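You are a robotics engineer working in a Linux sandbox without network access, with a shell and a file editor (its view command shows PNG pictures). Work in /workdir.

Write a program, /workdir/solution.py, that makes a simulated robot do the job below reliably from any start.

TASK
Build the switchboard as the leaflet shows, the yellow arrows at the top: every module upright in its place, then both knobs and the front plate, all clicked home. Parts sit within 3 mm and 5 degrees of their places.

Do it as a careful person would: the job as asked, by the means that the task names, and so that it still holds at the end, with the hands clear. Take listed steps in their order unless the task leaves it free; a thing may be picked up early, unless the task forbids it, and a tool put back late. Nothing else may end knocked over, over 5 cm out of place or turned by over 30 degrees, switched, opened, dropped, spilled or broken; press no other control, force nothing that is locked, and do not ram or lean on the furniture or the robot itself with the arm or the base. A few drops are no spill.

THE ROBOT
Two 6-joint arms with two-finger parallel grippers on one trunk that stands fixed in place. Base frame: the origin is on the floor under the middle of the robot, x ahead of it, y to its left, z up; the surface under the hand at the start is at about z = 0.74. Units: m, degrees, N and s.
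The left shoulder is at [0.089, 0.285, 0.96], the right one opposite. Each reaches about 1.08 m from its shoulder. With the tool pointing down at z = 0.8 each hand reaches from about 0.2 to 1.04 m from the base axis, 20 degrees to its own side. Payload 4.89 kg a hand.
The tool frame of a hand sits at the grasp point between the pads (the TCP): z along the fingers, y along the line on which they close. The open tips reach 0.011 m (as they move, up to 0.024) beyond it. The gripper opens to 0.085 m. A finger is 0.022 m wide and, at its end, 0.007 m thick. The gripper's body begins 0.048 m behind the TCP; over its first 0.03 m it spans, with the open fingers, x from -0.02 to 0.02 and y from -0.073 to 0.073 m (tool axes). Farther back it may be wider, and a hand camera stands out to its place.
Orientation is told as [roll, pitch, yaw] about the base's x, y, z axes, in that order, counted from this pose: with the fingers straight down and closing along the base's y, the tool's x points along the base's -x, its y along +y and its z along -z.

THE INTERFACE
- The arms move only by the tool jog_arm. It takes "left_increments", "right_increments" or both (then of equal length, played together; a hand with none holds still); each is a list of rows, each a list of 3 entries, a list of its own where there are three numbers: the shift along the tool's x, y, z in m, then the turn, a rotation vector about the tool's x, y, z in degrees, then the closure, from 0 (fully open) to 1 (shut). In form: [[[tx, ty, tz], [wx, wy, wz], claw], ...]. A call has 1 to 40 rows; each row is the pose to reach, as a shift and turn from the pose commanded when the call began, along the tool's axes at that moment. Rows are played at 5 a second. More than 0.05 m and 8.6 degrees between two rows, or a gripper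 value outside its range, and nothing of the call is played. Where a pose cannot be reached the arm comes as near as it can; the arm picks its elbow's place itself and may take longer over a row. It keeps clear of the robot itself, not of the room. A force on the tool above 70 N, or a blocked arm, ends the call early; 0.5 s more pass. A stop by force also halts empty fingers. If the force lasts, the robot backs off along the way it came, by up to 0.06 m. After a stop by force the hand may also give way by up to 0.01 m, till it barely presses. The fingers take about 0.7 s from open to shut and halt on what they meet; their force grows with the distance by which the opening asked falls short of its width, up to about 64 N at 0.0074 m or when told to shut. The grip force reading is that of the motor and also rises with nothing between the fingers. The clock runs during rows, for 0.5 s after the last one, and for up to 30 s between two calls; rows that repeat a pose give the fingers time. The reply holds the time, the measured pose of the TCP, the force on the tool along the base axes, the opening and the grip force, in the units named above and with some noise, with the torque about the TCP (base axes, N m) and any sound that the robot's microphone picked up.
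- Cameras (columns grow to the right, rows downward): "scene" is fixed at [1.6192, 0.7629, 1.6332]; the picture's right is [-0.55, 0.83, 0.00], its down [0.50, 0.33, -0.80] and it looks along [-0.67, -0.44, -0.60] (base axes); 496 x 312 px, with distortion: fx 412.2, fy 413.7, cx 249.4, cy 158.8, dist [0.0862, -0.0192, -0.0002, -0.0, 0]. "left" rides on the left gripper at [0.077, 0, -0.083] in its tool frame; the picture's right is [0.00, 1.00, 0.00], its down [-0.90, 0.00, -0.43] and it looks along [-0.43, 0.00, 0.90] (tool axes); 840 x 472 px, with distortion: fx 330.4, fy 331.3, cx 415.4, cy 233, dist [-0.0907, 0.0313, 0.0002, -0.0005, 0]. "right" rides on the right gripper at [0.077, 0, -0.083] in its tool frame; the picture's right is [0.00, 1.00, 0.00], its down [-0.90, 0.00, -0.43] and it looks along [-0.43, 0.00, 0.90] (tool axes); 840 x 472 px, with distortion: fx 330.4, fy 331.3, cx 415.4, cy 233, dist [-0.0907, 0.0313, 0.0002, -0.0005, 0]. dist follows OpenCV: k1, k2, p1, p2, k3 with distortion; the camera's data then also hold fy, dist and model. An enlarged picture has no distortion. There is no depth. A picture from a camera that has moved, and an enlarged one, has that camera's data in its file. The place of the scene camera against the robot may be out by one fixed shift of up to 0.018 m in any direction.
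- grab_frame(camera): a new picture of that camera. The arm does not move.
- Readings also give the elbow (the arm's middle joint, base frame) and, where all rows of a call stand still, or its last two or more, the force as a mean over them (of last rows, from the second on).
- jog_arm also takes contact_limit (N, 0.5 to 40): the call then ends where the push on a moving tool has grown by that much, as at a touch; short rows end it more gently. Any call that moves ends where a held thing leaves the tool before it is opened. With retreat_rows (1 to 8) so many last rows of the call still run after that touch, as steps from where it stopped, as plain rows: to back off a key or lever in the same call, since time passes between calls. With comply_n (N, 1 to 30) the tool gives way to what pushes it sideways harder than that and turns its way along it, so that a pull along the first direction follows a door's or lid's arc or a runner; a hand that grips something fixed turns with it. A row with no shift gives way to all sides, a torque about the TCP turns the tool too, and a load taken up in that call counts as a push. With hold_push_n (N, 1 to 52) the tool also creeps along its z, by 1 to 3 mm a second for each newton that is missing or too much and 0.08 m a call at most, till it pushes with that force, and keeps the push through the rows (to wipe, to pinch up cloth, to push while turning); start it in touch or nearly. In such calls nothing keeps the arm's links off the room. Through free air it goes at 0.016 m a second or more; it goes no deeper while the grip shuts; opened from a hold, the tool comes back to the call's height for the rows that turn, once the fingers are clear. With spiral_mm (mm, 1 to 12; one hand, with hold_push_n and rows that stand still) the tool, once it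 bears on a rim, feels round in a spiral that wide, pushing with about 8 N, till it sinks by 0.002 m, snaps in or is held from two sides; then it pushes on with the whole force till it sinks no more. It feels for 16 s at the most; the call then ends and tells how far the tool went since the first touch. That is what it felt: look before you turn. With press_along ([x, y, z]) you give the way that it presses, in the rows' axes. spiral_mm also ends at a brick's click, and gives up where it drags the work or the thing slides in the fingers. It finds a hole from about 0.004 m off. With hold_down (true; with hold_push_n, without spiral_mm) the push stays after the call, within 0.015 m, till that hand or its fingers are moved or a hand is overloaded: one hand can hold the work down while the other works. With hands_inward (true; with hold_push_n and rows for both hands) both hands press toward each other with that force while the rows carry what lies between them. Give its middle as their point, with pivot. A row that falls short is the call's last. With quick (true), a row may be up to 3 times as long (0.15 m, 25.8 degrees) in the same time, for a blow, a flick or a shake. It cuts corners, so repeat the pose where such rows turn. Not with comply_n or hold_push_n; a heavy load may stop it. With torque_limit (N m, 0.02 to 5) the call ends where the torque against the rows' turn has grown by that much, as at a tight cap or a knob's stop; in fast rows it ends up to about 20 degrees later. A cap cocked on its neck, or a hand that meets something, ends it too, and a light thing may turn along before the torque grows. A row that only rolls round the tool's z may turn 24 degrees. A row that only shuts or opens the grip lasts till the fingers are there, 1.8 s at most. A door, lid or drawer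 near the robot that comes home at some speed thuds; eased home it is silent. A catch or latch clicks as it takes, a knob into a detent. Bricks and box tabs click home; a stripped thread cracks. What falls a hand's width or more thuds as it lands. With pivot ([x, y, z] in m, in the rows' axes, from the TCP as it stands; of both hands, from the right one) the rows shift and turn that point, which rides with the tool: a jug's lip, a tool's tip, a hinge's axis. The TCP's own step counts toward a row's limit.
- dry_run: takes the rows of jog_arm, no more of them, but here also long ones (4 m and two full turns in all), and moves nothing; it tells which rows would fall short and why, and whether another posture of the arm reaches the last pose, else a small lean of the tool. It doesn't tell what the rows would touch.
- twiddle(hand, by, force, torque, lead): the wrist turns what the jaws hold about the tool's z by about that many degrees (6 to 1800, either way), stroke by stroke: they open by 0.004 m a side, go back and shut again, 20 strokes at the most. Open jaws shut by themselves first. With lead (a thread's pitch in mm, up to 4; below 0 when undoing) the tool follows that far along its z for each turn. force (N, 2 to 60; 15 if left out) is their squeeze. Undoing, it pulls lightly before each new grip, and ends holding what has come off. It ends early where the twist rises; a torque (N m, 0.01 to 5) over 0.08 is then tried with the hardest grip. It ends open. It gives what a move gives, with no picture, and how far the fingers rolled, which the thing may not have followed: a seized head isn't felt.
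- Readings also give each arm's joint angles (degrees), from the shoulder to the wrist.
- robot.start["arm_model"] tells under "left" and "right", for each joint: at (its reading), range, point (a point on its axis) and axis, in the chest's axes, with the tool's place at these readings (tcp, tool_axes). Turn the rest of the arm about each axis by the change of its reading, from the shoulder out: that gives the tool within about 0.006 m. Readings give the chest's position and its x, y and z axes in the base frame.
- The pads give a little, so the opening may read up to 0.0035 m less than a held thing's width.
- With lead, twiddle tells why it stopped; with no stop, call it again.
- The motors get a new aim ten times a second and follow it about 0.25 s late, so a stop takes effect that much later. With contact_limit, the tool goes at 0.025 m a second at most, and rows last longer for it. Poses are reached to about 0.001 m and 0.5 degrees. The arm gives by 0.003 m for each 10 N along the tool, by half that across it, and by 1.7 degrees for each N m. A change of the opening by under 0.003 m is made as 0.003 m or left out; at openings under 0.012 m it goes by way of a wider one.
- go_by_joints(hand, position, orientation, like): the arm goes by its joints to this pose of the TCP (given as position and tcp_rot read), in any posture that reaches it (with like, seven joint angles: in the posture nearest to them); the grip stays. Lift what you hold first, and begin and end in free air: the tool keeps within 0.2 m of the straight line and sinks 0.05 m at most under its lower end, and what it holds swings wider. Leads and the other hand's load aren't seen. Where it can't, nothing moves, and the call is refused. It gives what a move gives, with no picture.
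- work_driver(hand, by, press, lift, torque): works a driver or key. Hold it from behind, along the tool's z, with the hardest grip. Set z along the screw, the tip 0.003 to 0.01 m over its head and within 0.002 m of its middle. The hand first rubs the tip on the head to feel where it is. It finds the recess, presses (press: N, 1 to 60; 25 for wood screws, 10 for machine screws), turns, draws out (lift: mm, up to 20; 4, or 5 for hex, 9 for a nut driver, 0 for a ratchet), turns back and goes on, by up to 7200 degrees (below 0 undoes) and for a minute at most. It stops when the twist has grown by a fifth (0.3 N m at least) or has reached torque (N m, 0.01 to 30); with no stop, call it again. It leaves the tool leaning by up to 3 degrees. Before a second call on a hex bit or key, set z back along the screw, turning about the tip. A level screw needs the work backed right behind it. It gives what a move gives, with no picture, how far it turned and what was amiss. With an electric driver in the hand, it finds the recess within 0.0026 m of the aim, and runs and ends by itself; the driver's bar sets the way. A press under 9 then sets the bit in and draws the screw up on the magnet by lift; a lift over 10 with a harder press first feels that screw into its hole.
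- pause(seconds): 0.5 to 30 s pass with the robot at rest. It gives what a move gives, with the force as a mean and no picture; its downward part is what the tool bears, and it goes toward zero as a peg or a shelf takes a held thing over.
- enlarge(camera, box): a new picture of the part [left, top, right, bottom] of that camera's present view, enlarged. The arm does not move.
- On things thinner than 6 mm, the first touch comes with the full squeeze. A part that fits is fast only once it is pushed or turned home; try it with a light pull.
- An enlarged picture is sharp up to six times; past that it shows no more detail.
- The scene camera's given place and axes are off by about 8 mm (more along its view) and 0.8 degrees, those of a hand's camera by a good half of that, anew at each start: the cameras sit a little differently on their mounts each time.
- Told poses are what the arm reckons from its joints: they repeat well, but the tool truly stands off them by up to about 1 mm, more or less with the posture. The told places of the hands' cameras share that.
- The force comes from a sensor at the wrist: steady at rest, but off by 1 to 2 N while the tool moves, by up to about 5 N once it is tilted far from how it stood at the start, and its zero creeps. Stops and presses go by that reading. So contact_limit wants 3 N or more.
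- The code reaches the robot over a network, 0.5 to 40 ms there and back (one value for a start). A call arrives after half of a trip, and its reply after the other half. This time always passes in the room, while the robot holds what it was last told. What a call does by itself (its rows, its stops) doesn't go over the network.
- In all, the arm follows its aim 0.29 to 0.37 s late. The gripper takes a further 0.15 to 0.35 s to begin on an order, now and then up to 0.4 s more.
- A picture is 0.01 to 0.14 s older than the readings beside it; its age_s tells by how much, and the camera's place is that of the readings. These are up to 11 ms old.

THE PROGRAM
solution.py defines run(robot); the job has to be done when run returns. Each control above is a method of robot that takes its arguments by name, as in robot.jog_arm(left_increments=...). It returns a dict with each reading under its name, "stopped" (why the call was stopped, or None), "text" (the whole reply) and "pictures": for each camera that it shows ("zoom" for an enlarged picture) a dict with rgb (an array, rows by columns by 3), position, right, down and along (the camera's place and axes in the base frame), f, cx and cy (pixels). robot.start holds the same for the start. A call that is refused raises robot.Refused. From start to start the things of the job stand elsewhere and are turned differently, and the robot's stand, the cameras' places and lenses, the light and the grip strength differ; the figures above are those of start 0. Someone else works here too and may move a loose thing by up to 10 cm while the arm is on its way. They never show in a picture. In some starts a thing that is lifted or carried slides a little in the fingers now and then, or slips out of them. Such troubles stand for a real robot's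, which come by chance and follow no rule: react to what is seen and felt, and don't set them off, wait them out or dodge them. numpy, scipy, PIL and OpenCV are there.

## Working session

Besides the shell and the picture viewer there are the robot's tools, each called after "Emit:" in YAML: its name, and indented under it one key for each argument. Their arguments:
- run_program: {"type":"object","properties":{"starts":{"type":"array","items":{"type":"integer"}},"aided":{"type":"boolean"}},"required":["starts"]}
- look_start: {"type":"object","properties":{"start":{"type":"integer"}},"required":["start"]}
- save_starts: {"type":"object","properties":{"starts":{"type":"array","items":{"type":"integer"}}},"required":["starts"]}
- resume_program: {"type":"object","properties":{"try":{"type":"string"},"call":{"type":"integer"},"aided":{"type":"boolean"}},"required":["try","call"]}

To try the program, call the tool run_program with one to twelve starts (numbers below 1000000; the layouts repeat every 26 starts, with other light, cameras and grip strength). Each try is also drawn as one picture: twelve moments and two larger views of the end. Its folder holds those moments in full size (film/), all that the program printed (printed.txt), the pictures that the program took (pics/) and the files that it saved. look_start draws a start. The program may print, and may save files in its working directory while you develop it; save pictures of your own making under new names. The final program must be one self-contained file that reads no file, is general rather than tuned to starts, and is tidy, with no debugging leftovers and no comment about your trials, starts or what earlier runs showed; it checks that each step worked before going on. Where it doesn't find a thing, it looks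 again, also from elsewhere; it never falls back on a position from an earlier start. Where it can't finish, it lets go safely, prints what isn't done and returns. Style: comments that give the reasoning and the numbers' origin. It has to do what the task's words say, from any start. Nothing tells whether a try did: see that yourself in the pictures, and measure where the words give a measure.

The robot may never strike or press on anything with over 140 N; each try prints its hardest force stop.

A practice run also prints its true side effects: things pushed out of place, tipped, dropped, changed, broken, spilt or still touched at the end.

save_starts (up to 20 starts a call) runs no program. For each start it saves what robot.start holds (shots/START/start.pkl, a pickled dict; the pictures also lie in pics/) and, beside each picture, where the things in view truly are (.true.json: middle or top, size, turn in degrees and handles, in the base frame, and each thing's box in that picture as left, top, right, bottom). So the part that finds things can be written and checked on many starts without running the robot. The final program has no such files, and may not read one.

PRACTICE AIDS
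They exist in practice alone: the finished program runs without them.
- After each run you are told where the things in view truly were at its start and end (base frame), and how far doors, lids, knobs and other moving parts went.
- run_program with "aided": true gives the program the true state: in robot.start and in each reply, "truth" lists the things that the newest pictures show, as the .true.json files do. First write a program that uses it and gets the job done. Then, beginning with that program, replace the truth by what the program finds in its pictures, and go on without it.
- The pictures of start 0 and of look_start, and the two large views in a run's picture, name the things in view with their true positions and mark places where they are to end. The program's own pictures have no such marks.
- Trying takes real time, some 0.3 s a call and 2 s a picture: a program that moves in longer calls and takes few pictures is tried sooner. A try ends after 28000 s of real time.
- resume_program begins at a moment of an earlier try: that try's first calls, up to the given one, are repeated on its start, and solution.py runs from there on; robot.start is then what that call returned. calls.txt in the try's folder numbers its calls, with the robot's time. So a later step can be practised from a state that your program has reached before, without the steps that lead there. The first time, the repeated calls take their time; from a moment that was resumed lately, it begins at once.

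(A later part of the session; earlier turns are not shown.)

```bash
cd /workdir; cat src/p4_arm.py src/p5_world.py
```

```text
# ---------------------------------------------------------------- the arm

OPEN = 85 * MM


def tip_reach(gap):
    """How far the fingertips stand beyond the TCP: they swing on a 57 mm link."""
    return 24 * MM - (57 * MM - np.sqrt((57 * MM) ** 2 - (gap / 2 - 6 * MM) ** 2))


def closure(gap):
    return float(np.clip(1 - gap / OPEN, 0, 1))


def finger_blocks(gap):
    """The fingers and their links as blocks in the tool's frame (mm), measured in side views."""
    tip, y = tip_reach(gap) / MM, gap / 2 / MM
    blocks = []
    for side in (1, -1):
        for half, inner, outer, front, back in [(11, y, y + 7, tip, tip - 38), (11, y + 7, y + 13.5, tip - 6, tip - 38),
                                                (19, y - 4, y + 32, tip - 37, -48)]:
            blocks.append(block(-half, half, *sorted([side * inner, side * outer]), back, front))
    return blocks


def hand_shape(gap):
    """What of the hand its own camera sees."""
    return Shape(finger_blocks(gap) + [block(-20, 20, -75, 75, -70, -47)])


def lattice(solid, spacing):
    """Points on the outside of a block, its corners among them."""
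    low, high = solid[0].min(0), solid[1].max(0)
    axes = [np.linspace(a, b, int((b - a) / spacing) + 2) for a, b in zip(low, high)]
    grid = np.stack(np.meshgrid(*axes), -1).reshape(-1, 3)
    return grid[((grid == low) | (grid == high)).any(1)] * MM


@lru_cache(maxsize=None)
def hand_points(gap_mm):
    """The whole hand: fingers, knuckles, body, the camera and the block opposite to it."""
    rest = [block(-20, 20, -75, 75, -98, -47), block(-38, 38, -38, 38, -200, -98),
            block(38, 97, -20, 20, -110, -80), block(-55, -32, -18, 18, -118, -79)]
    fingers = [lattice(b, 5 if b[1][0, 0] > -15 else 10) for b in finger_blocks(gap_mm * MM)]
    return np.vstack(fingers + [lattice(b, 16) for b in rest])


class Reach:
    """Closed-form joint angles of the left arm, with its lengths from the arm model."""
    # Joint angles that keep the arm inside its ranges, off its singular postures and off itself.
    LOW = np.array([-120, -60, 12, 35, 22, -173])
    HIGH = np.array([120, 100, 152, 230, 150, 173])

    def __init__(self, start):
        model = start["arm_model"]["left"]
        axes, origin = np.array(start["chest axes"]), np.array(start["chest position"])
        base, shoulder, _, elbow, wrist1, wrist2, _ = np.array(model["point"]) @ axes + origin
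        tcp = np.array(model["tcp"]) @ axes + origin
        across, along = np.array(model["axis"])[[1, 5]] @ axes
        down = np.array(model["tool_axes"])[2] @ axes
        self.base = base
        self.upper = norm(np.cross(elbow - shoulder, across))
        self.fore = norm(np.cross(wrist1 - elbow, across))
        self.side = (wrist2 - base) @ across
        self.wrist = (tcp - wrist2) @ along
        self.hand = (tcp - wrist2) @ down

    def solve(self, T):
        """The joint angles, and points along the wrist and forearm."""
        x, z = T[:3, 0], T[:3, 2]
        wrist3 = T[:3, 3] - self.hand * z
        w = wrist3 - self.base
        phi = np.arctan2(w[1], w[0]) - np.arcsin(np.clip(self.side / norm(w[:2]), -1, 1))
        out, across = np.array([np.cos(phi), np.sin(phi), 0]), np.array([-np.sin(phi), np.cos(phi), 0])
        lean = np.arctan2(z @ out, z[2]) % (2 * np.pi) - np.pi / 2
        link = np.sin(lean) * out + np.cos(lean) * UP
        w = w - self.wrist * link
        r, h = w @ out, w[2]
        bend = (r * r + h * h - self.upper ** 2 - self.fore ** 2) / (2 * self.upper * self.fore)
        elbow = np.arccos(np.clip(bend, -1, 1))
        shoulder = np.arctan2(r, h) - np.arctan2(self.fore * np.sin(elbow), self.upper + self.fore * bend)
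        q = np.degrees([-phi, shoulder, elbow, shoulder + elbow + np.pi / 2 - lean,
                        np.arccos(-z @ across), np.arctan2(np.cross(link, x) @ z, -link @ x)])
        wrist2 = wrist3 - self.wrist * link
        wrist1 = wrist2 - self.side * across
        forearm = self.base + self.upper * (np.sin(shoulder) * out + np.cos(shoulder) * UP) - wrist1
        return q, np.array([wrist3, wrist2, wrist1, wrist1 + 0.25 * forearm, wrist1 + 0.5 * forearm])

    def margin(self, T):
        """Degrees left to the nearest joint limit; below 0 where the pose is out of reach."""
        q, points = self.solve(T)
        if norm((points[0] - self.base)[:2]) < 0.15:  # the wrist can't come so near the first axis
            return -90.0
        return min((q - self.LOW).min(), (self.HIGH - q).min())

    def spin_between(self, A, B):
        """The turn about the vertical from A to B that keeps the last joint within its range."""
        qa, qb = self.solve(A)[0], self.solve(B)[0]
        rough = (qb[5] - qb[0]) - (qa[5] - qa[0])
        return rough + wrap(hand_yaw(B) - hand_yaw(A) - rough)


class Arm:
    def __init__(self, robot, side):
        self.robot, self.side = robot, side
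        self.clicks = 0  # how many have been heard
        self.read(robot.start)
        self.aim, self.opening = self.pose.copy(), OPEN

    def listen(self, reply):
        self.clicks += any("snap" in line or "click" in line for line in reply["text"].splitlines() if "heard" in line)

    def read(self, reply):
        get = lambda name: np.array(reply[f"{self.side}_{name}"])
        self.reply = reply
        self.listen(reply)
        self.pose = pose(get("position"), turn("xyz", get("tcp_rot")) @ DOWN)
        self.gap, self.squeeze = float(get("finger_gap")), float(get("grip_force"))

    def play(self, poses, opening=None, **options):
        """Plays poses as rows. Returns why the call was stopped, or None."""
        if opening is not None:
            self.opening = opening
        while poses:
            batch, poses = poses[:40], poses[40:]
            steps = [inv(self.aim) @ T for T in batch]
            rows = [[S[:3, 3].tolist(), Rotation.from_matrix(S[:3, :3]).as_rotvec(degrees=True).tolist(),
                     closure(self.opening)] for S in steps]
            self.read(self.robot.jog_arm(**{f"{self.side}_increments": rows}, **options))
            self.aim = batch[-1]
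            stopped = self.reply["stopped"]
            if stopped or options or not poses:
                self.aim = self.pose.copy()
            if stopped:
                return stopped
        return None

    def line(self, A, B, step=0.04, spin=None):
        """Poses from A to B, at most `step` and 8 degrees apart."""
        a, b = hand_yaw(A), hand_yaw(B)
        if spin is None:
            spin = wrap(b - a)
        lean_a, lean_b = turn("z", -a) @ A[:3, :3], turn("z", -b) @ B[:3, :3]
        lean = Rotation.from_matrix(lean_b @ lean_a.T).as_rotvec()
        way = B[:3, 3] - A[:3, 3]
        n = int(max(norm(way) / step, np.hypot(spin, np.degrees(norm(lean))) / 7.5)) + 1
        return [pose(A[:3, 3] + t * way,
                     turn("z", a + t * spin) @ Rotation.from_rotvec(t * lean).as_matrix() @ lean_a)
                for t in np.arange(1, n + 1) / n]

    def move(self, T, opening=None, step=0.04, rest=1, **options):
        return self.play(self.line(self.aim, T, step) + [T] * rest, opening, **options)


# ---------------------------------------------------------------- what is where

CELL = 4 * MM
LEFT_SHOULDER = np.array([0.089, 0.285])
GRID = np.stack(np.meshgrid(np.arange(0.1, 1.45, CELL), np.arange(-0.45, 0.85, CELL), indexing="ij"), -1)
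# Rooms that the hand keeps out of: the whole box, the plate's stand (between its battens), the leaflet with its prop.
BOX_ROOM_BLOCK = block(-86, 86, -104, 104, 0, BOX_TOP)
BOX_ROOM = Shape([BOX_ROOM_BLOCK])
BOX_FLOOR = Shape([block(-83, 83, -101, 101, 0, 3, "steel")])
STAND_ROOM = Shape([block(-96, 96, -114, 114, 0, BATTENS - 10)])
LEAFLET_ROOM = Shape([(oblong(-212, 212, -3, 190, -4), oblong(-212, 212, 150, 190, 266), None)])


def round_kernel(radius):
    return cv2.getStructuringElement(cv2.MORPH_ELLIPSE, (2 * max(1, int(radius)) + 1,) * 2)


def from_above(view, picture, z):
    """The picture's values on the cells of GRID, as if all that it shows lay at the height z."""
    corners = np.float32([[0, 0], [1, 0], [1, 1], [0, 1]] * view.size)
    cells = (view.on_plane(corners, z)[:, :2] - GRID[0, 0]) / CELL
    warp = cv2.getPerspectiveTransform(corners, np.float32(cells[:, ::-1]))
    return cv2.warpPerspective(np.float32(picture), warp, GRID.shape[1::-1])


class Part:
    def __init__(self, kind, T, astray=False):
        self.kind, self.shape, self.T = kind, SHAPES[kind], T
        self.round, self.flat = kind.endswith("knob"), self.shape is PLATE
        self.astray = astray  # it fell, and doesn't simply rest on the bench
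        self.match = self.share = 0.0  # colour evidence for each mm^2, and the share of its edges that were seen

    @property
    def middle(self):
        return apply(self.T, self.shape.middle)

    @property
    def upright(self):
        return self.T[2, 2] > 0.97


RESTS = {(kind, side): shape.resting(down) for kind, shape in SHAPES.items()
         for side, down in {"foot": -UP, "side": X, "end": Y, "face": UP + 0.3 * Y}.items()}
SMALL_RESTS = [(kind, side) for kind, side in RESTS
               if SHAPES[kind] is not PLATE and not (kind.endswith("knob") and side == "end")]


def rested(kind, side, yaw, place):
    """The pose of a part that lies on that side, with its middle over `place` (which has the ground's height)."""
    R, height = RESTS[kind, side]
    return pose(place + height * UP, turn("z", yaw) @ R) @ pose(-SHAPES[kind].middle)


def judge(part, views, others, reaches):
    """Fits a part to pictures. Returns the evidence for it, and notes how well it matches."""
    free = np.array([1, 1, 2 * MM if part.flat else 0, 0, 0, not (part.round and part.upright)])
    if part.astray:  # one picture can't tell how far off it is, so it may only correct what several have told
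        free = np.repeat([0.01, 0.3] if len(views) > 1 else [0.5 * MM, 0.01], 3)
    part.T, part.share = fit(part.shape, part.T, views, others, free, reaches)
    evidence, area = np.sum([likeness(part.shape, part.T, view, others) for view in views], 0)
    part.match = evidence / max(area, 150)
    return evidence + 3 * area * (part.share - 0.65)


def face_right(part, view, others):
    """Of the turns that leave a module's outline the same, keeps the one that its marks bear out."""
    step = 180 if part.shape.high[0] < 15 * MM else 90
    part.T = max((spun(part.T, a) for a in range(0, 360, step)), key=lambda T: likeness(part.shape, T, view, others)[0])


def recognise(view, places, others):
    """The part and pose that best explain the picture, with its middle over one of the places; or None."""
    start, tries = places.mean(0), []
    for kind, side in SMALL_RESTS:
        span = 1 if kind.endswith("knob") and side != "side" else 180 if side == "foot" else 360
        found = []
        for yaw in range(0, span, 15):
            T = rested(kind, side, yaw, start)
            evidence, _ = likeness(SHAPES[kind], T, view, shifts=places - start, count=110)
            found.append((evidence.max(), kind, side, shifted(T, places[evidence.argmax()] - start)))
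        tries += sorted(found, key=first, reverse=True)[:3]
    tries.sort(key=first, reverse=True)
    best, best_evidence = None, 0
    for evidence, kind, side, T in tries[:16]:
        if evidence > 0.45 * tries[0][0] > 0:
            part = Part(kind, T)
            judge(part, [view], others, (5, 4, 2.5))
            if not part.round:
                face_right(part, view, others)
            usual = side == "foot" or side == "side" and part.shape.high[0] < PITCH * MM / 2 and not part.round
            evidence = judge(part, [view], others, (2, 1.2, 0.8)) * (1 if usual else 0.85)
            if evidence > best_evidence and part.match > 0.9 and part.share > 0.45:
                best, best_evidence = part, evidence
    return best


class World:
    def __init__(self):
        self.bench = 0.74  # the task's figure, until the fingers have felt it
        self.top = self.bare = np.zeros(GRID.shape[:2], bool)  # the cells of GRID that may be bench, and surely are
        self.box = self.stand = self.leaflet = None
        self.loose, self.fitted = [], []  # a fitted part's pose is in the box's frame

    def board(self):
        """The box with what is fitted in it, in its own frame."""
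        return [(BOX, np.eye(4))] + [(part.shape, part.T) for part in self.fitted]

    def surroundings(self, without=None):
        things = [(shape, T) for shape, T in [(STAND_ROOM, self.stand), (LEAFLET_ROOM, self.leaflet)] if T is not None]
        return things + [(part.shape, part.T) for part in self.loose if part is not without]

    def things(self, without=None):
        return self.surroundings(without) + [(shape, self.box @ T) for shape, T in self.board() if self.box is not None]

    def on_bench(self, points, margin=0.0):
        """Which points may be over the bench; with a margin, which are surely so far inside its edge."""
        top = cv2.erode(self.bare.astype(np.uint8), round_kernel(margin / CELL)) > 0 if margin else self.top
        cells = np.round((points[..., :2] - GRID[0, 0]) / CELL).astype(int)
        cells = np.clip(cells, 0, np.array(GRID.shape[:2]) - 1)
        return top[cells[..., 0], cells[..., 1]]

    def map_bench(self, views):
        """The bench is where wood is seen, with the gaps that things on it leave closed."""
        wood = sum(from_above(view, (view.woodiness > 0.25) & ~view.outline(view.hand, 4), self.bench) for view in views)
        wood = cv2.morphologyEx((wood > 0.5).astype(np.uint8), cv2.MORPH_OPEN, round_kernel(2))
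        _, labels, stats, _ = cv2.connectedComponentsWithStats(cv2.dilate(wood, round_kernel(3)))
        wood &= labels == 1 + np.argmax(stats[1:, cv2.CC_STAT_AREA])
        self.top, self.bare = [  # the first closes over the box and the plate, the second only over small parts
            cv2.erode(cv2.morphologyEx(np.pad(wood, 40), cv2.MORPH_CLOSE, round_kernel(radius / CELL)),
                      round_kernel(2))[40:-40, 40:-40] > 0 for radius in (0.14, 0.04)]

    def search(self, shape, rest, views, known):
        """Finds a large flat thing anywhere on the bench, by its colours first and then by its edges.

        `rest` is its pose over the point of the bench that it stands on, `known` are things that it can't be.
        Returns the share of its edges that were seen, and its pose.
        """
        grounds = [np.where(view.outline(known), 0, ground) for view, ground in zip(views, commonness(views))]
        if shape is BOX:  # it is as grey as the floor, so over the bench all that isn't wood speaks for it
            grounds = [np.where(self.on_bench(view.on_plane(view.pixels(), self.bench)), view.ground, ground)
                       for view, ground in zip(views, grounds)]
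        pick, pad = shape.order[:400], int(0.3 / CELL)

        @lru_cache(maxsize=None)
        def pictures(paint):
            return [colour_evidence(view, ..., np.array(paint), rest[2, 2], ground) * ~view.outline(view.hand, 4)
                    for view, ground in zip(views, grounds)]

        @lru_cache(maxsize=None)
        def layer(paint, height):
            return np.pad(sum(from_above(view, picture, self.bench + height)
                              for view, picture in zip(views, pictures(paint))), pad)

        points = apply(rest, shape.skin[pick])
        layers = [layer(tuple(paint), round(z / CELL) * CELL) for paint, z in zip(shape.paints[pick], points[:, 2])]
        weights = shape.areas[pick] * np.where(shape.marked[pick], 2, 1) / MM ** 2
        near = cv2.dilate(self.top.astype(np.uint8), round_kernel(0.04 / CELL))
        tries = []
        for yaw in range(0, 360, 3):
            evidence = np.zeros(near.shape, np.float32)
            cells = (points @ turn("z", yaw).T / CELL).round().astype(int) + pad
            for (i, j, _), weight, values in zip(cells, weights, layers):
                cv2.scaleAdd(values[i:i + near.shape[0], j:j + near.shape[1]], weight, evidence, evidence)
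            _, best, _, (j, i) = cv2.minMaxLoc(evidence, near)
            tries.append((best, pose([*GRID[i, j], self.bench], turn("z", yaw))))
        evidence, T = max(tries, key=first)
        T, share = fit(shape, T @ rest, views, reaches=(8, 5, 3))
        return share * (evidence > 0), T

    def find_box(self, views):
        share, T = self.search(BOX, np.eye(4), views, [])
        if share < 0.15:
            raise Trouble("the box isn't to be seen")
        self.box = T

    def find_leaflet(self, views):
        share, T = self.search(LEAFLET, LEAFLET_REST, views, [(BOX_ROOM, self.box)])
        if share < 0.15:
            raise Trouble("the leaflet isn't to be seen")
        self.leaflet = T @ inv(LEAFLET_REST)

    def find_plate(self, views):
        """Seeks the plate on its battens, else on the bench, else in any pose."""
        self.loose = [part for part in self.loose if not part.flat]
        for height in (BATTENS, 0):
            share, T = self.search(PLATE, pose(height * MM * UP), views, [(LEAFLET_ROOM, self.leaflet), (BOX_ROOM, self.box)])
            print('plate', height, share, T[:3, 3])
            if share > 0.65:
                self.loose.append(Part("front plate", T))
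                if height and self.stand is None:
                    self.stand = raised(T, -BATTENS * MM)
                return
        self.find_astray("front plate", views, self.box[:3, 3])

    def find_astray(self, kind, views, spot):
        """Seeks a part in any pose: on the box, in it, or leaning on something. A small one, within 14 cm of a spot."""
        things, flat = self.things(), SHAPES[kind] is PLATE
        hunt = Hunt(SHAPES[kind], views, things + [(BOX_FLOOR, self.box)], [(LEAFLET_ROOM, self.leaflet)], self.bench)
        places = np.mgrid[-600:601:15, -600:601:15, 35:81:45] if flat else np.mgrid[-140:141:5, -140:141:5, 10:91:5]
        places = places.reshape(3, -1).T * MM + [*spot[:2], self.bench]
        places = places[self.on_bench(places)]
        for shape, T in things:
            places = places[shape.depth(apply(inv(T), places)) > 4 * MM]

        def best_of(poses):
            parts = [Part(kind, T, astray=True) for T in poses]
            return max([(judge(part, hunt.views, things, (8, 5) * flat + (4, 3, 2, 1.2, 0.8)), part) for part in parts], key=first)

        for place in islice(hunt.likely(places), 4):
            rating, part = best_of(hunt.poses(place))
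            for _ in range(2):
                rating, part = max((rating, part), best_of(hunt.variants(part.T)), key=first)
            print('astray', kind, place, part.middle, part.T[:3, 2], round(part.match, 2), round(part.share, 2), round(rating))
            if rating > 0.2 * part.shape.areas.sum() / MM ** 2 and part.share > 0.6:  # chance likenesses stay below this
                return self.loose.append(part)

    def follow_box(self, view, reaches=(4, 2.5, 1.5, 0.8, 0.6)):
        """Measures the box where it is thought to be, as each push shifts it a little. Returns whether it is there."""
        board, others = Group(self.board()), self.surroundings()
        T, _ = fit(board, self.box, [view], others, FLAT, reaches)
        # A box that was moved along its rows would leave half of the edges in place, so both directions must agree.
        seen, _, _, weights = seen_edges(board, T, view, others, 0.6 * MM)
        shares = [(weights[along] > 0).sum() / max(along.sum(), 20) for along in abs(board.rim_along[seen, :2].T) > 0.9]
        print('box', np.round(shares, 2), (T - self.box)[:2, 3] * 1e3, round(wrap(heading(T[:, 0]) - heading(self.box[:, 0])), 2))
        if min(shares) > 0.6:
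            self.box = T
        return min(shares) > 0.6

    def blobs(self, view):
        """Patches on the bench, wholly in view, that are neither wood nor a known thing; as places under them."""
        ground = view.on_plane(view.pixels(), self.bench + 15 * MM)
        per_mm = view.f * MM / norm(view.on_plane(view.size / 2, self.bench) - view.eye)
        known = view.outline(self.things() + [(BOX_ROOM, self.box)] + view.hand, int(4 * per_mm))
        strange = (view.woodiness < 0.01) & self.on_bench(ground) & ~known
        strange &= norm(ground[..., :2] - LEFT_SHOULDER, axis=2) < 1.15  # nothing farther off can be picked up
        strange = cv2.morphologyEx(strange.astype(np.uint8), cv2.MORPH_OPEN, round_kernel(2.5 * per_mm))
        strange = cv2.morphologyEx(strange, cv2.MORPH_CLOSE, round_kernel(3 * per_mm))
        count, labels = cv2.connectedComponents(strange)
        cut = np.concatenate([labels[0], labels[-1], labels[:, 0], labels[:, -1]])
        for k in np.setdiff1d(np.arange(1, count), cut):
            cells = np.unique(np.round(ground[labels == k][::3, :2] / CELL), axis=0)
            if 15 <= len(cells) < 1500:  # the smallest part covers 28 cells
                yield np.column_stack([cells * CELL, np.full(len(cells), self.bench)])

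    def in_plain_view(self, part, view, others):
        points = apply(part.T, part.shape.skin[part.shape.order[:60]])
        return view.framed(points, 3).all() and view.clear(points, others).mean() > 0.7

    def admit(self, part, view):
        """Adds a part that was seen well, that takes up no other thing's room and that has bench around it."""
        others = self.things() + [(BOX_ROOM, self.box)]
        if not part or not self.in_plain_view(part, view, others) or any(
                shape.depth(apply(inv(T), part.middle[None]))[0] < 6 * MM for shape, T in others):
            return False
        own, per_mm = [(part.shape, part.T)], view.f * MM / norm(part.middle - view.eye)
        around = view.outline(own, int(12 * per_mm)) & ~view.outline(own + others + view.hand, int(3 * per_mm))
        wood = (view.woodiness[around] > 0.01).sum() / max(1, around.sum())
        if wood > 0.7:
            self.loose.append(part)
        return wood > 0.7

    def observe(self, view):
        """Brings the list of small loose parts up to date with a picture."""
        for part in list(self.loose):
            others = self.things(without=part)
            if not (part.flat or part.astray) and self.in_plain_view(part, view, others):
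                judge(part, [view], others, (4, 3, 2, 1.2, 0.8))
                if part.match < 0.6:
                    self.loose.remove(part)
        tried, more = [], True
        while more:  # parts that touch in the picture make one patch; they are found one after the other
            more = False
            for places in self.blobs(view):
                if not any(np.array_equal(places, t) for t in tried):
                    tried.append(places)
                    more |= self.admit(recognise(view, places, self.things()), view)

    def confirm(self, part, view):
        """Makes out afresh, in a close picture, what lies where the part is thought to be. Returns it or None."""
        self.loose.remove(part)
        if part.flat or part.astray:
            judge(part, [view], self.things(), (2.5, 1.5, 0.8) if part.astray else (6, 4, 2.5, 1.5, 0.8))
            print('seen', part.kind, part.share, part.match)
            if part.share < 0.45:
                return None
            self.loose.append(part)
            return part
        places = np.pad(GRID[:5, :5].reshape(-1, 2) - GRID[2, 2], [(0, 0), (0, 1)]) + [*part.middle[:2], self.bench]
        found = recognise(view, places, self.things())
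        return found if self.admit(found, view) else None
```

```bash
cd /workdir; cat src/p6_hand.py; sed -n 1,250p src/p7_job.py
```

```text
# ---------------------------------------------------------------- the hand

# Parts of the hand camera's picture: all above the fingers, and the same with what they hold.
AHEAD, WITH_FINGERS = [160, 0, 670, 288], [135, 50, 695, 365]
SIGHT = turn("y", -12) @ UP  # the middle of AHEAD, in the tool's axes
EYE = np.array([0.077, 0, -0.083])
HOME = np.array([0.62, 0.32, 1.0])  # in the middle of the arm's reach
ARM_RADIUS = 0.065
STAND_OFF = 0.085  # from here the camera sees a part past the fingers
CARRY = 0.075  # a load lifted so far clears the box and all that is fitted in it
SQUEEZE = 6 * MM  # an opening so much under a part's width holds it with about 40 N
# How a part may sit off between the pads: freely in their plane, hardly at all across it.
IN_HAND = np.array([3 * MM, 0.5 * MM, 3 * MM, 0.01, 0.1, 0.02])


def with_tips_at(point, R, gap):
    """The hand's pose that has the lower edge of its fingertips at a point."""
    lean = R[2, 0] if abs(R[2, 0]) > 0.05 else 0
    return pose(point - R @ [-11 * MM * np.sign(lean), 0, tip_reach(gap)], R)


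class Hand:
    """The left hand and its camera, moving clear of what is known to be on the bench."""

    def __init__(self, robot, world):
        self.robot, self.world, self.arm, self.reach = robot, world, Arm(robot, "left"), Reach(robot.start)
        self.mount, self.wood = np.eye(4), WOOD
        self.held = None  # a part, with its pose in the tool's frame
        self.attempt = 0  # how often the present step has failed

    def wrong_side(self, T):
        """After repeated failures the hand is to come from another side each time; by how many degrees T doesn't."""
        return abs(wrap(hand_yaw(T) - 137.5 * self.attempt)) if self.attempt > 1 else 0

    def look(self, box=AHEAD):
        reply = self.robot.enlarge(camera="left", box=box)
        self.arm.listen(reply)
        return View(reply["pictures"]["zoom"], self.mount, self.wood, self.arm.pose, self.arm.gap)

    def look_at_load(self):
        """Measures how the load sits in the fingers. Returns the picture, and whether that worked."""
        load, view = self.held, self.look(WITH_FINGERS)

        def measured(slide=(0, 0), tilt=0):
            guess = pose([slide[0] * MM, 0, slide[1] * MM]) @ pose(load.middle, turn("y", tilt)) @ pose(-load.middle)
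            T, share = fit(load.shape, view.tool @ guess @ load.T, [view], (), IN_HAND, (4, 2.5, 1.5, 0.8, 0.5), view.tool[:3, :3])
            # A face that is seen squarely looks much the same when tilted, so a tilt has to explain clearly more.
            return share - angle_between(T, view.tool @ load.T) / 100, share, T

        best = measured()
        if best[1] < 0.8:  # it may have slid
            best = max([best] + [measured((x, z), tilt) for x in (-6, 0, 6) for z in (-4, 0, 4, 8) for tilt in (-12, 0, 12)],
                       key=first)
        _, share, T = best
        d = inv(view.tool) @ T @ inv(load.T)
        print('held', load.kind, round(share, 2), (apply(d, load.middle) - load.middle) * 1e3, Rotation.from_matrix(d[:3, :3]).as_rotvec(degrees=True))
        if share > 0.6:
            load.T = inv(view.tool) @ T
        view.hand.append((load.shape, view.tool @ load.T))
        return view, share > 0.6

    def room(self, T, gap, things, load=None):
        """The least distance (up to 3 cm) of hand, load and wrist from the things; below 0 if out of reach."""
        if self.reach.margin(T) < 0:
            return -1.0
        points = hand_points(round(gap / MM))
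        if load:
            points = np.vstack([points, apply(load.T, load.shape.rim[::3])])
        points, joints = apply(T, points), self.reach.solve(T)[1]
        least = min(0.03, joints[:, 2].min() - ARM_RADIUS - self.world.bench)
        least = min(least, 3 * (points[:, 2].min() - self.world.bench))  # the bench's height is well known
        for shape, place in things:
            corners = apply(place, shape.corners)
            near = points[((points > corners.min(0) - least) & (points < corners.max(0) + least)).all(1)]
            if len(near):
                least = min(least, shape.depth(apply(inv(place), near)).min())
            if corners[:, 2].max() > joints[:, 2].min() - ARM_RADIUS - least:
                least = min(least, shape.depth(apply(inv(place), joints)).min() - ARM_RADIUS)
        return least

    def routes(self, T):
        """Ways to a pose, straight or by the middle of the reach, the shortest first.

        A load is carried low and well inside the bench's edge, so that it stays on the bench if it slips.
        """
        start, found = self.arm.aim, []
        hubs = GRID[self.world.on_bench(GRID, 0.13)] if self.held else HOME[None, :2]
        hub = hubs[norm(hubs - HOME[:2], axis=1).argmin()] if len(hubs) else self.world.box[:2, 3]
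        for before, after in [(0, 0), (0.05, 0.05), (0.12, 0), (0, 0.12), (0.12, 0.12), (0.2, 0.2)]:
            a, b = raised(start, before), raised(T, after)
            middle = [*hub, max(a[2, 3], b[2, 3])]
            for via in [[]] + [[pose(middle, R[:3, :3])] for R in (a, b, DOWN)]:
                stops = [start, a, *via, b, T]
                length = norm(np.diff(stops, axis=0)[:, :3, 3], axis=1).sum()
                found.append((length + 10 * max(before, after) * bool(self.held), stops))
        return [stops for _, stops in sorted(found, key=first)]

    def go(self, T, opening=None):
        """Goes to a pose through free air."""
        arm, things = self.arm, self.world.things()
        gap = max(arm.gap, opening or 0)
        need = min(0.012, *[max(0, self.room(end, gap, things, self.held) - MM) for end in (arm.aim, T)])
        for stops in self.routes(T):
            legs = [arm.line(a, b, spin=self.reach.spin_between(a, b)) for a, b in zip(stops, stops[1:])
                    if not np.allclose(a, b)]
            if all(self.room(P, gap, things, self.held) >= need for leg in legs for P in leg):
                return self.check(arm.play([P for leg in legs for P in leg + leg[-1:]] + [T], opening))
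        raise Trouble("no clear way for the hand")

    def check(self, stopped):
        if stopped:
            raise Trouble(stopped)

    def settle(self, T, within):
        """The arm turns in steps of 0.5 degrees and stops up to 1 mm off; this goes on until the load is near."""
        arm, point = self.arm, self.held.middle if self.held else np.zeros(3)
        self.check(arm.move(T))
        for tries in range(6):
            off = Rotation.from_matrix(T[:3, :3] @ arm.pose[:3, :3].T).as_rotvec(degrees=True)
            steps = np.round(off / [1.2, 1.2, 0.6]) if self.held and self.held.flat else np.zeros(3)
            R = Rotation.from_rotvec(0.5 * steps, degrees=True).as_matrix() @ arm.pose[:3, :3]
            better = pose(apply(T, point) - R @ point, R)
            if not steps.any() and abs(better - arm.pose)[:2, 3].max() < within:
                break
            self.check(arm.move(better, rest=0))
        print('settled', tries, off, (better - arm.pose)[:2, 3] * 1e3)

    def viewpoints(self, target, distance, yaws=range(-180, 180, 30), pitches=(0, -15, 15, -30, -45)):
        """Clear poses that have the target in the middle of the picture, the nearest first."""
        things, found = self.world.things(), []
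        for yaw in yaws:
            for pitch in pitches:
                R = hand_axes(yaw, pitch)
                T = pose(target - R @ (EYE + distance * SIGHT), R)
                if self.reach.margin(T) > 3:
                    found.append((abs(self.reach.spin_between(self.arm.aim, T)) + 4 * abs(pitch) + 2 * self.wrong_side(T), T))
        for _, T in sorted(found, key=first):
            hidden = self.world.leaflet is not None and LEAFLET_ROOM.hides(
                *[apply(inv(self.world.leaflet), p) for p in (target[None], apply(T, EYE))])[0]
            if not hidden and self.room(T, self.arm.gap, things) > 0.02:
                yield T

    def look_at(self, target, distance, count=1, **directions):
        """Pictures of the target from the nearest viewpoints, at least 15 cm apart; fewer where there aren't so many."""
        views = []
        for _ in range(count):
            for T in self.viewpoints(target, distance, **directions):
                if all(norm(apply(T, EYE) - view.eye) > 0.15 for view in views):
                    self.go(T)
                    views.append(self.look())
                    break
        return views

    def over(self, point, gap, yaws):
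        """The pose, least tilted and turned, that has the fingertips 6 mm over a point and room around them."""
        things = self.world.things()
        for pitch in (0, -10, 10, -20, 20, -30, 30, -40, 40):
            for yaw in sorted(yaws, key=lambda yaw: abs(wrap(yaw - hand_yaw(self.arm.aim)))):
                T = with_tips_at(point + 6 * MM * UP, hand_axes(yaw, pitch), gap)
                if all(self.room(raised(T, by), gap, things) > 2 * MM for by in (0, 0.05)):
                    return T
        raise Trouble("no room for the fingertips")

    def lowest(self):
        """The height of the fingertips' lower edge."""
        return apply(self.arm.pose, hand_points(round(self.arm.opening / MM)))[:, 2].min()

    def withdraw(self, T):
        """After a push the arm's aim lies deeper than the hand, so this goes on until the hand is there."""
        for _ in range(3):
            self.arm.move(T)
            if norm(self.arm.pose[:3, 3] - T[:3, 3]) < 3 * MM:
                return
        raise Trouble("the hand doesn't come free")

    def holds(self):
        """Fingers that have reached the opening asked have nothing between them."""
        return self.arm.gap > self.arm.opening + 2 * MM

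    def let_go(self, opening):
        for _ in range(3):
            self.arm.play([self.arm.aim], opening)
            if self.arm.gap > opening - 2.5 * MM:
                self.held = None
                return
        raise Trouble("the fingers don't open")

    def push_down(self, **options):
        """Presses with 50 N, more than the 45 N that a push fit may need."""
        self.arm.play([self.arm.aim] * 9, hold_push_n=50, press_along=(-self.arm.aim[2, :3]).tolist(), **options)

    def touch(self, way, limit=4):
        """Feels its way along a shift. Returns whether it met something."""
        stopped = self.arm.move(shifted(self.arm.aim, way), step=0.004, contact_limit=limit)
        if self.held and not self.holds():
            raise Trouble(f"the {self.held.kind} slipped out")
        return bool(stopped)


# ---------------------------------------------------------------- the job

# The leaflet's board, row by row from the yellow arrows down and from left to right.
ROWS = [["two-way switch", "light switch", "light switch", "light switch", "bell push", "two-way switch"],
        ["fan regulator", "light switch", "light switch", "dimmer"],
        ["five-pin insert", "power switch", "charger", "five-pin insert"]]
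KNOBS = [("white knob", "fan regulator"), ("black knob", "dimmer")]
# Position, yaw and pitch of views that together cover what the left hand can reach of the bench.
SURVEY = [(0.50, 0.38, 1.12, 0, 10), (0.50, 0.06, 1.12, 0, 10), (0.70, 0.08, 1.12, 0, 0), (0.78, 0.12, 1.10, 0, -28),
          (0.80, 0.40, 1.10, 0, -25), (0.70, 0.40, 1.12, 0, 0), (0.72, 0.27, 1.10, -70, -35)]
TRIES = 10
PROUD = 1.0  # mm by which a part that is home stands off what it sits on
# The hand's pose, the width held, the opening to come with, and where the part goes: to a seat or a spot on the bench.
Plan = namedtuple("Plan", "T width opening seat spot")


def leaflet_steps():
    """Each part with the pose that it is to have in the box's frame, in the leaflet's order."""
    steps = []
    for y, row in zip((ROW_PITCH, 0, -ROW_PITCH), ROWS):
        x = -3 * PITCH
        for kind in row:
            width = PITCH * round(2 * SHAPES[kind].high[0] / MM / PITCH)
            steps.append(Part(kind, pose(np.array([x + width / 2, y, BOX_TOP - NECK + PROUD]) * MM)))
            x += width
    dials = {step.kind: step.T for step in steps}
    steps += [Part(knob, raised(dials[dial], (FACE + PROUD) * MM)) for knob, dial in KNOBS]
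    return steps + [Part("front plate", pose((BOX_TOP + PROUD) * MM * UP))]


def either_way(values):
    return [sign * value for value in values for sign in ((-1, 1) if value else (1,))]


def awkwardness(T):
    """How far the hand is tilted, in degrees; a tilt that brings the camera down counts for more."""
    return np.degrees(np.arccos(min(1, -T[2, 2]))) * (1.2 if T[2, 0] < 0 else 1)


def closing_along(way, pitch):
    """The hand's axes with the jaws closing along a direction, and tilted about it."""
    return turn("z", heading(way) - 90) @ turn("x", np.degrees(np.arcsin(way[2]))) @ hand_axes(0, pitch)


def grips(part, bench, pitches, anyhow=False):
    """Hand poses that close on a part, each with the width held and a cost in degrees.

    To be fitted, a module is taken by the ends of its head; only to be moved, also crosswise.
    """
    if part.flat:
        yield from plate_grips(part, pitches, anyhow)
        return
    if part.round:  # lying, it is taken near its top, so that the fingers clear the bench once it stands
        holds = [(turn("z", a) @ X, KNOB_HEIGHT * (0.5 if part.upright else 0.8), 0) for a in range(0, 180, 15)]
    else:
        holds = [(Y, (NECK + FACE) / 2, 0), (X, (NECK + FACE) / 2, 20)][:1 + anyhow]
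    for axis, height, cost in holds:
        width = np.ptp(part.shape.corners @ axis)
        for way in (part.T[:3, :3] @ axis, part.T[:3, :3] @ -axis):
            for pitch in pitches if abs(way[2]) < (0.15 if part.round else 0.75) else ():
                R = closing_along(way, pitch)
                tips = apply(part.T, height * MM * UP) + 2.5 * MM * R[:, 2]
                tips[2] = max(tips[2], bench + (2 + 11 * abs(R[2, 0])) * MM)  # the pad's lower corner clears the bench
                yield pose(tips - tip_reach(width) * R[:, 2], R), width, cost


def pinches(part, seed):
    """For a part that is hemmed in: grips drawn at random, on whatever faces, edges or corners the pads can reach."""
    shape, random = part.shape, np.random.default_rng(seed)
    skin, normals = apply(part.T, np.vstack([shape.skin, shape.rim])), shape.normals @ part.T[:3, :3].T
    for _ in range(6000):
        way = random.choice(normals) if random.random() < 0.5 else turn("z", random.uniform(0, 360)) @ X
        R = closing_along(way * random.choice([-0.999, 0.999]), random.normal(0, 20))
        tips = random.choice(skin) + R @ [random.normal(0, 4 * MM), 0, 2.5 * MM]
        x, y, z = (local := (skin - tips) @ R).T
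        between, beside = (abs(x) < 10 * MM) & (z < -MM), (abs(x) < 14 * MM) & (z < 3 * MM)
        if R[2, 2] > -0.65 or between.sum() < 20 or z.min() < -35 * MM:  # farther back, the fingers' links would meet it
            continue
        ends = y[between].min(), y[between].max()
        pads = [local[between & (abs(y - end) < 0.7 * MM)][:, ::2] for end in ends]
        # It holds the better, the more squarely the two touched patches face each other and the less it widens beside them.
        skew, widening = cdist(*pads).min() / np.ptp(ends), np.ptp(y[beside]) - np.ptp(ends)
        if skew < 0.6 and widening < 4 * MM:
            T = pose(tips + R @ [0, np.mean(ends), -tip_reach(np.ptp(ends))], R)
            yield T, np.ptp(ends), 150 * skew + 15 * widening / MM + 60 / min(map(len, pads)) ** 0.5


def plate_grips(part, pitches, anyhow):
    """To be fitted, the plate is held by a divider's upper half, so that it meets the modules before the fingers do.

    Only to be moved, it is held deeper, and as near to its middle as the arm reaches.
    """
    for offset in either_way((0, 12, 24, 36, 48)) if anyhow else [0]:
        for pitch, y, yaw in product(pitches, (-ROW_PITCH / 2, ROW_PITCH / 2), (0, 180)):
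            point = apply(part.T, np.array([offset, y, 1.5 if anyhow and not part.astray else 3.5]) * MM)
            T = with_tips_at(point, part.T[:3, :3] @ hand_axes(yaw, pitch), DIVIDER * MM)
            yield T, DIVIDER * MM, 2 * abs(offset)


class Job:
    def __init__(self, robot):
        self.robot, self.world = robot, World()
        self.hand = Hand(robot, self.world)
        self.arm = self.hand.arm
        self.to_do, self.is_set_up = leaflet_steps(), False
        self.clicks_before = 0

    # ---- finding things

    def survey(self):
        views = []
        for *position, yaw, pitch in SURVEY:
            self.hand.go(pose(position, hand_axes(yaw, pitch)))
            views.append(self.hand.look())
        return views

    def take_stock(self, views):
        """Finds the leaflet, the plate and the small parts afresh. The last view is too flat for small things."""
        self.world.find_leaflet(views)
        if not any(part.flat for part in self.world.fitted):
            self.world.find_plate(views)
        for view in views[:-1]:
            self.world.observe(view)
        self.review()
        print('stock', [(p.kind, p.middle.round(3).tolist(), int(p.upright)) for p in self.world.loose], 'missing', self.missing())

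    def balance(self):
        """For each kind, how many more parts are known to lie about than are still needed."""
        counts = Counter(part.kind for part in self.world.loose)
        counts.subtract(step.kind for step in self.to_do if step not in self.world.fitted)
        return counts

    def missing(self):
        return list(-self.balance())

    def review(self):
        """A kind that is there too often shows that some part was mistaken, so each of that kind gets a close look."""
        for part in list(self.world.loose):
            if self.balance()[part.kind] > 0 and not part.astray:
                for view in self.hand.look_at(part.middle, 0.24):
                    self.world.confirm(part, view)

    def set_up(self):
        """Parks the right arm, finds the box, tunes the camera on it, and finds the parts."""
        world, hand, arm = self.world, self.hand, self.arm
        right = Arm(self.robot, "right")
        right.move(pose([*right.aim[:2, 3], 1.13], DOWN), rest=0)
        right.move(pose([0.33, -0.48, 1.15], DOWN))
        arm.move(pose([*arm.aim[:2, 3], 1.12], DOWN))
        views = self.survey()
        hand.wood = np.median([view.wood for view in views], 0)
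        world.map_bench(views)
        world.find_box(views)
        world.find_leaflet(views)
        close = []
        for yaw, pitches in [(-130, (-15, 0)), (-60, (0, -15)), (10, (-30, -15)), (80, (-20, 0)), (150, (0, -15))]:
            close += hand.look_at(self.box_top(), 0.27, yaws=(yaw - 20, yaw, yaw + 20), pitches=pitches)
        world.box, _ = fit(BOX, world.box, close + views, world.surroundings(), FLAT + [0, 0, 2 * MM, 0, 0, 0],
                           (12, 9, 6, 4, 2.5, 1.5), mount=MOUNT_PLAY)
        T = hand.over(apply(world.box, np.array([0, ROW_PITCH / 2, BOX_TOP + 2]) * MM), 0, self.along_rows())
        hand.go(raised(T, 0.05), 0)
        hand.check(arm.move(T))
        if not hand.touch(-0.016 * UP):
            raise Trouble("the box isn't where it was seen")
        world.bench = world.box[2, 3] = hand.lowest() - BOX_TOP * MM
        hand.withdraw(raised(T, 0.06))
        world.box, share = fit(BOX, world.box, close + views, world.surroundings(), reaches=(2, 1.2, 0.8), mount=MOUNT_PLAY)
        print('cal', len(close), round(share, 2), world.bench)
        if share < 0.6 or len(close) < 3:
            raise Trouble("the pictures of the box don't agree")
        hand.mount = inv(close[0].told) @ close[0].camera
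        world.box = max([world.box, spun(world.box, 180)], key=lambda T: sum(likeness(BOX, T, view)[0] for view in close))
        self.take_stock(views)
        self.is_set_up = True

    def box_top(self):
        return apply(self.world.box, BOX_TOP * MM * UP)

    def along_rows(self):
        """The hand's yaws at which its jaws close across the box's rows."""
        return [heading(self.world.box[:, 0]) + a for a in (0, 180)]

    def look_at_box(self):
        """A picture of the box, which is measured in it; None if it isn't there."""
        for view in self.hand.look_at(self.box_top(), 0.27):
            if self.world.follow_box(view, (6, 4, 2.5, 1.5, 0.8)):
                return view
        return None

    def search_near(self, spot):
        """Looks for missing parts from several sides of a spot."""
        views = self.hand.look_at(spot, 0.31, count=4)
        for view in views:
            self.world.observe(view)
        self.review()
        for kind in self.missing() if len(views) > 1 else ():
            if SHAPES[kind] is not PLATE:  # that is too large for such close pictures
                self.world.find_astray(kind, views, spot)

    # ---- taking and putting down

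    def can_take(self, part, T, width):
        """The opening with which the hand can come to a grip along its own axis, or None."""
        things, need = self.world.things(without=part), MM if part.astray else 2.5 * MM
        if min(self.hand.reach.margin(P) for P in (T, raised(T, CARRY))) < 3:
            return None
        for opening in (width + 12 * MM, width + 7 * MM):
            if all(self.hand.room(backed(T, by), opening, things) > need + by / 10 for by in (0, 0.02, 0.045, STAND_OFF)):
                return opening
        return None

    def approach(self, part, step):
        """Brings the hand in front of a part, planning anew after each close look. Returns the part and the plan."""
        world, hand, arm, kind = self.world, self.hand, self.arm, part.kind
        for looks in range(4):
            plan = self.plan(part, step)
            if plan:
                before = backed(plan.T, STAND_OFF)
                if looks and norm(before[:3, 3] - arm.aim[:3, 3]) < 0.025 and angle_between(before, arm.aim) < 16:
                    return part, plan
                hand.go(before, plan.opening)
                if looks > (0 if part.astray else 2):
                    return part, plan
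                views = [hand.look()]
            else:  # from afar it may have been seen wrongly
                views = [] if looks else hand.look_at(part.middle, 0.33 if part.flat else 0.22)
            if not views:
                break
            part = world.confirm(part, views[0])
            world.observe(views[0])
            if part is None or part.kind != kind:
                raise Trouble(f"the {kind} isn't where it was")
        raise Trouble(f"no way to take the {kind}")

    def take(self, part, plan):
        world, hand, arm = self.world, self.hand, self.arm
        T, width, opening, before = plan.T, plan.width, plan.opening, backed(plan.T, STAND_OFF)
        hand.check(arm.move(backed(T, 0.035), opening))
        if arm.move(T, step=0.005, contact_limit=5):
            hand.withdraw(before)
            raise Trouble(f"the fingers met something on the way to the {part.kind}")
        # The plate's weight pries at the grip, and a pinched part may turn and get narrower: both take the hardest grip.
        pinch = plan.seat is None and plan.spot is None
        arm.play([T], 0 if part.flat or pinch else width - SQUEEZE)
        if not (12 * MM if pinch else width - 4.5 * MM) < arm.gap < width + 1.5 * MM:
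            hand.let_go(opening)
            hand.withdraw(before)
            raise Trouble(f"the fingers didn't close on the {part.kind}")
```

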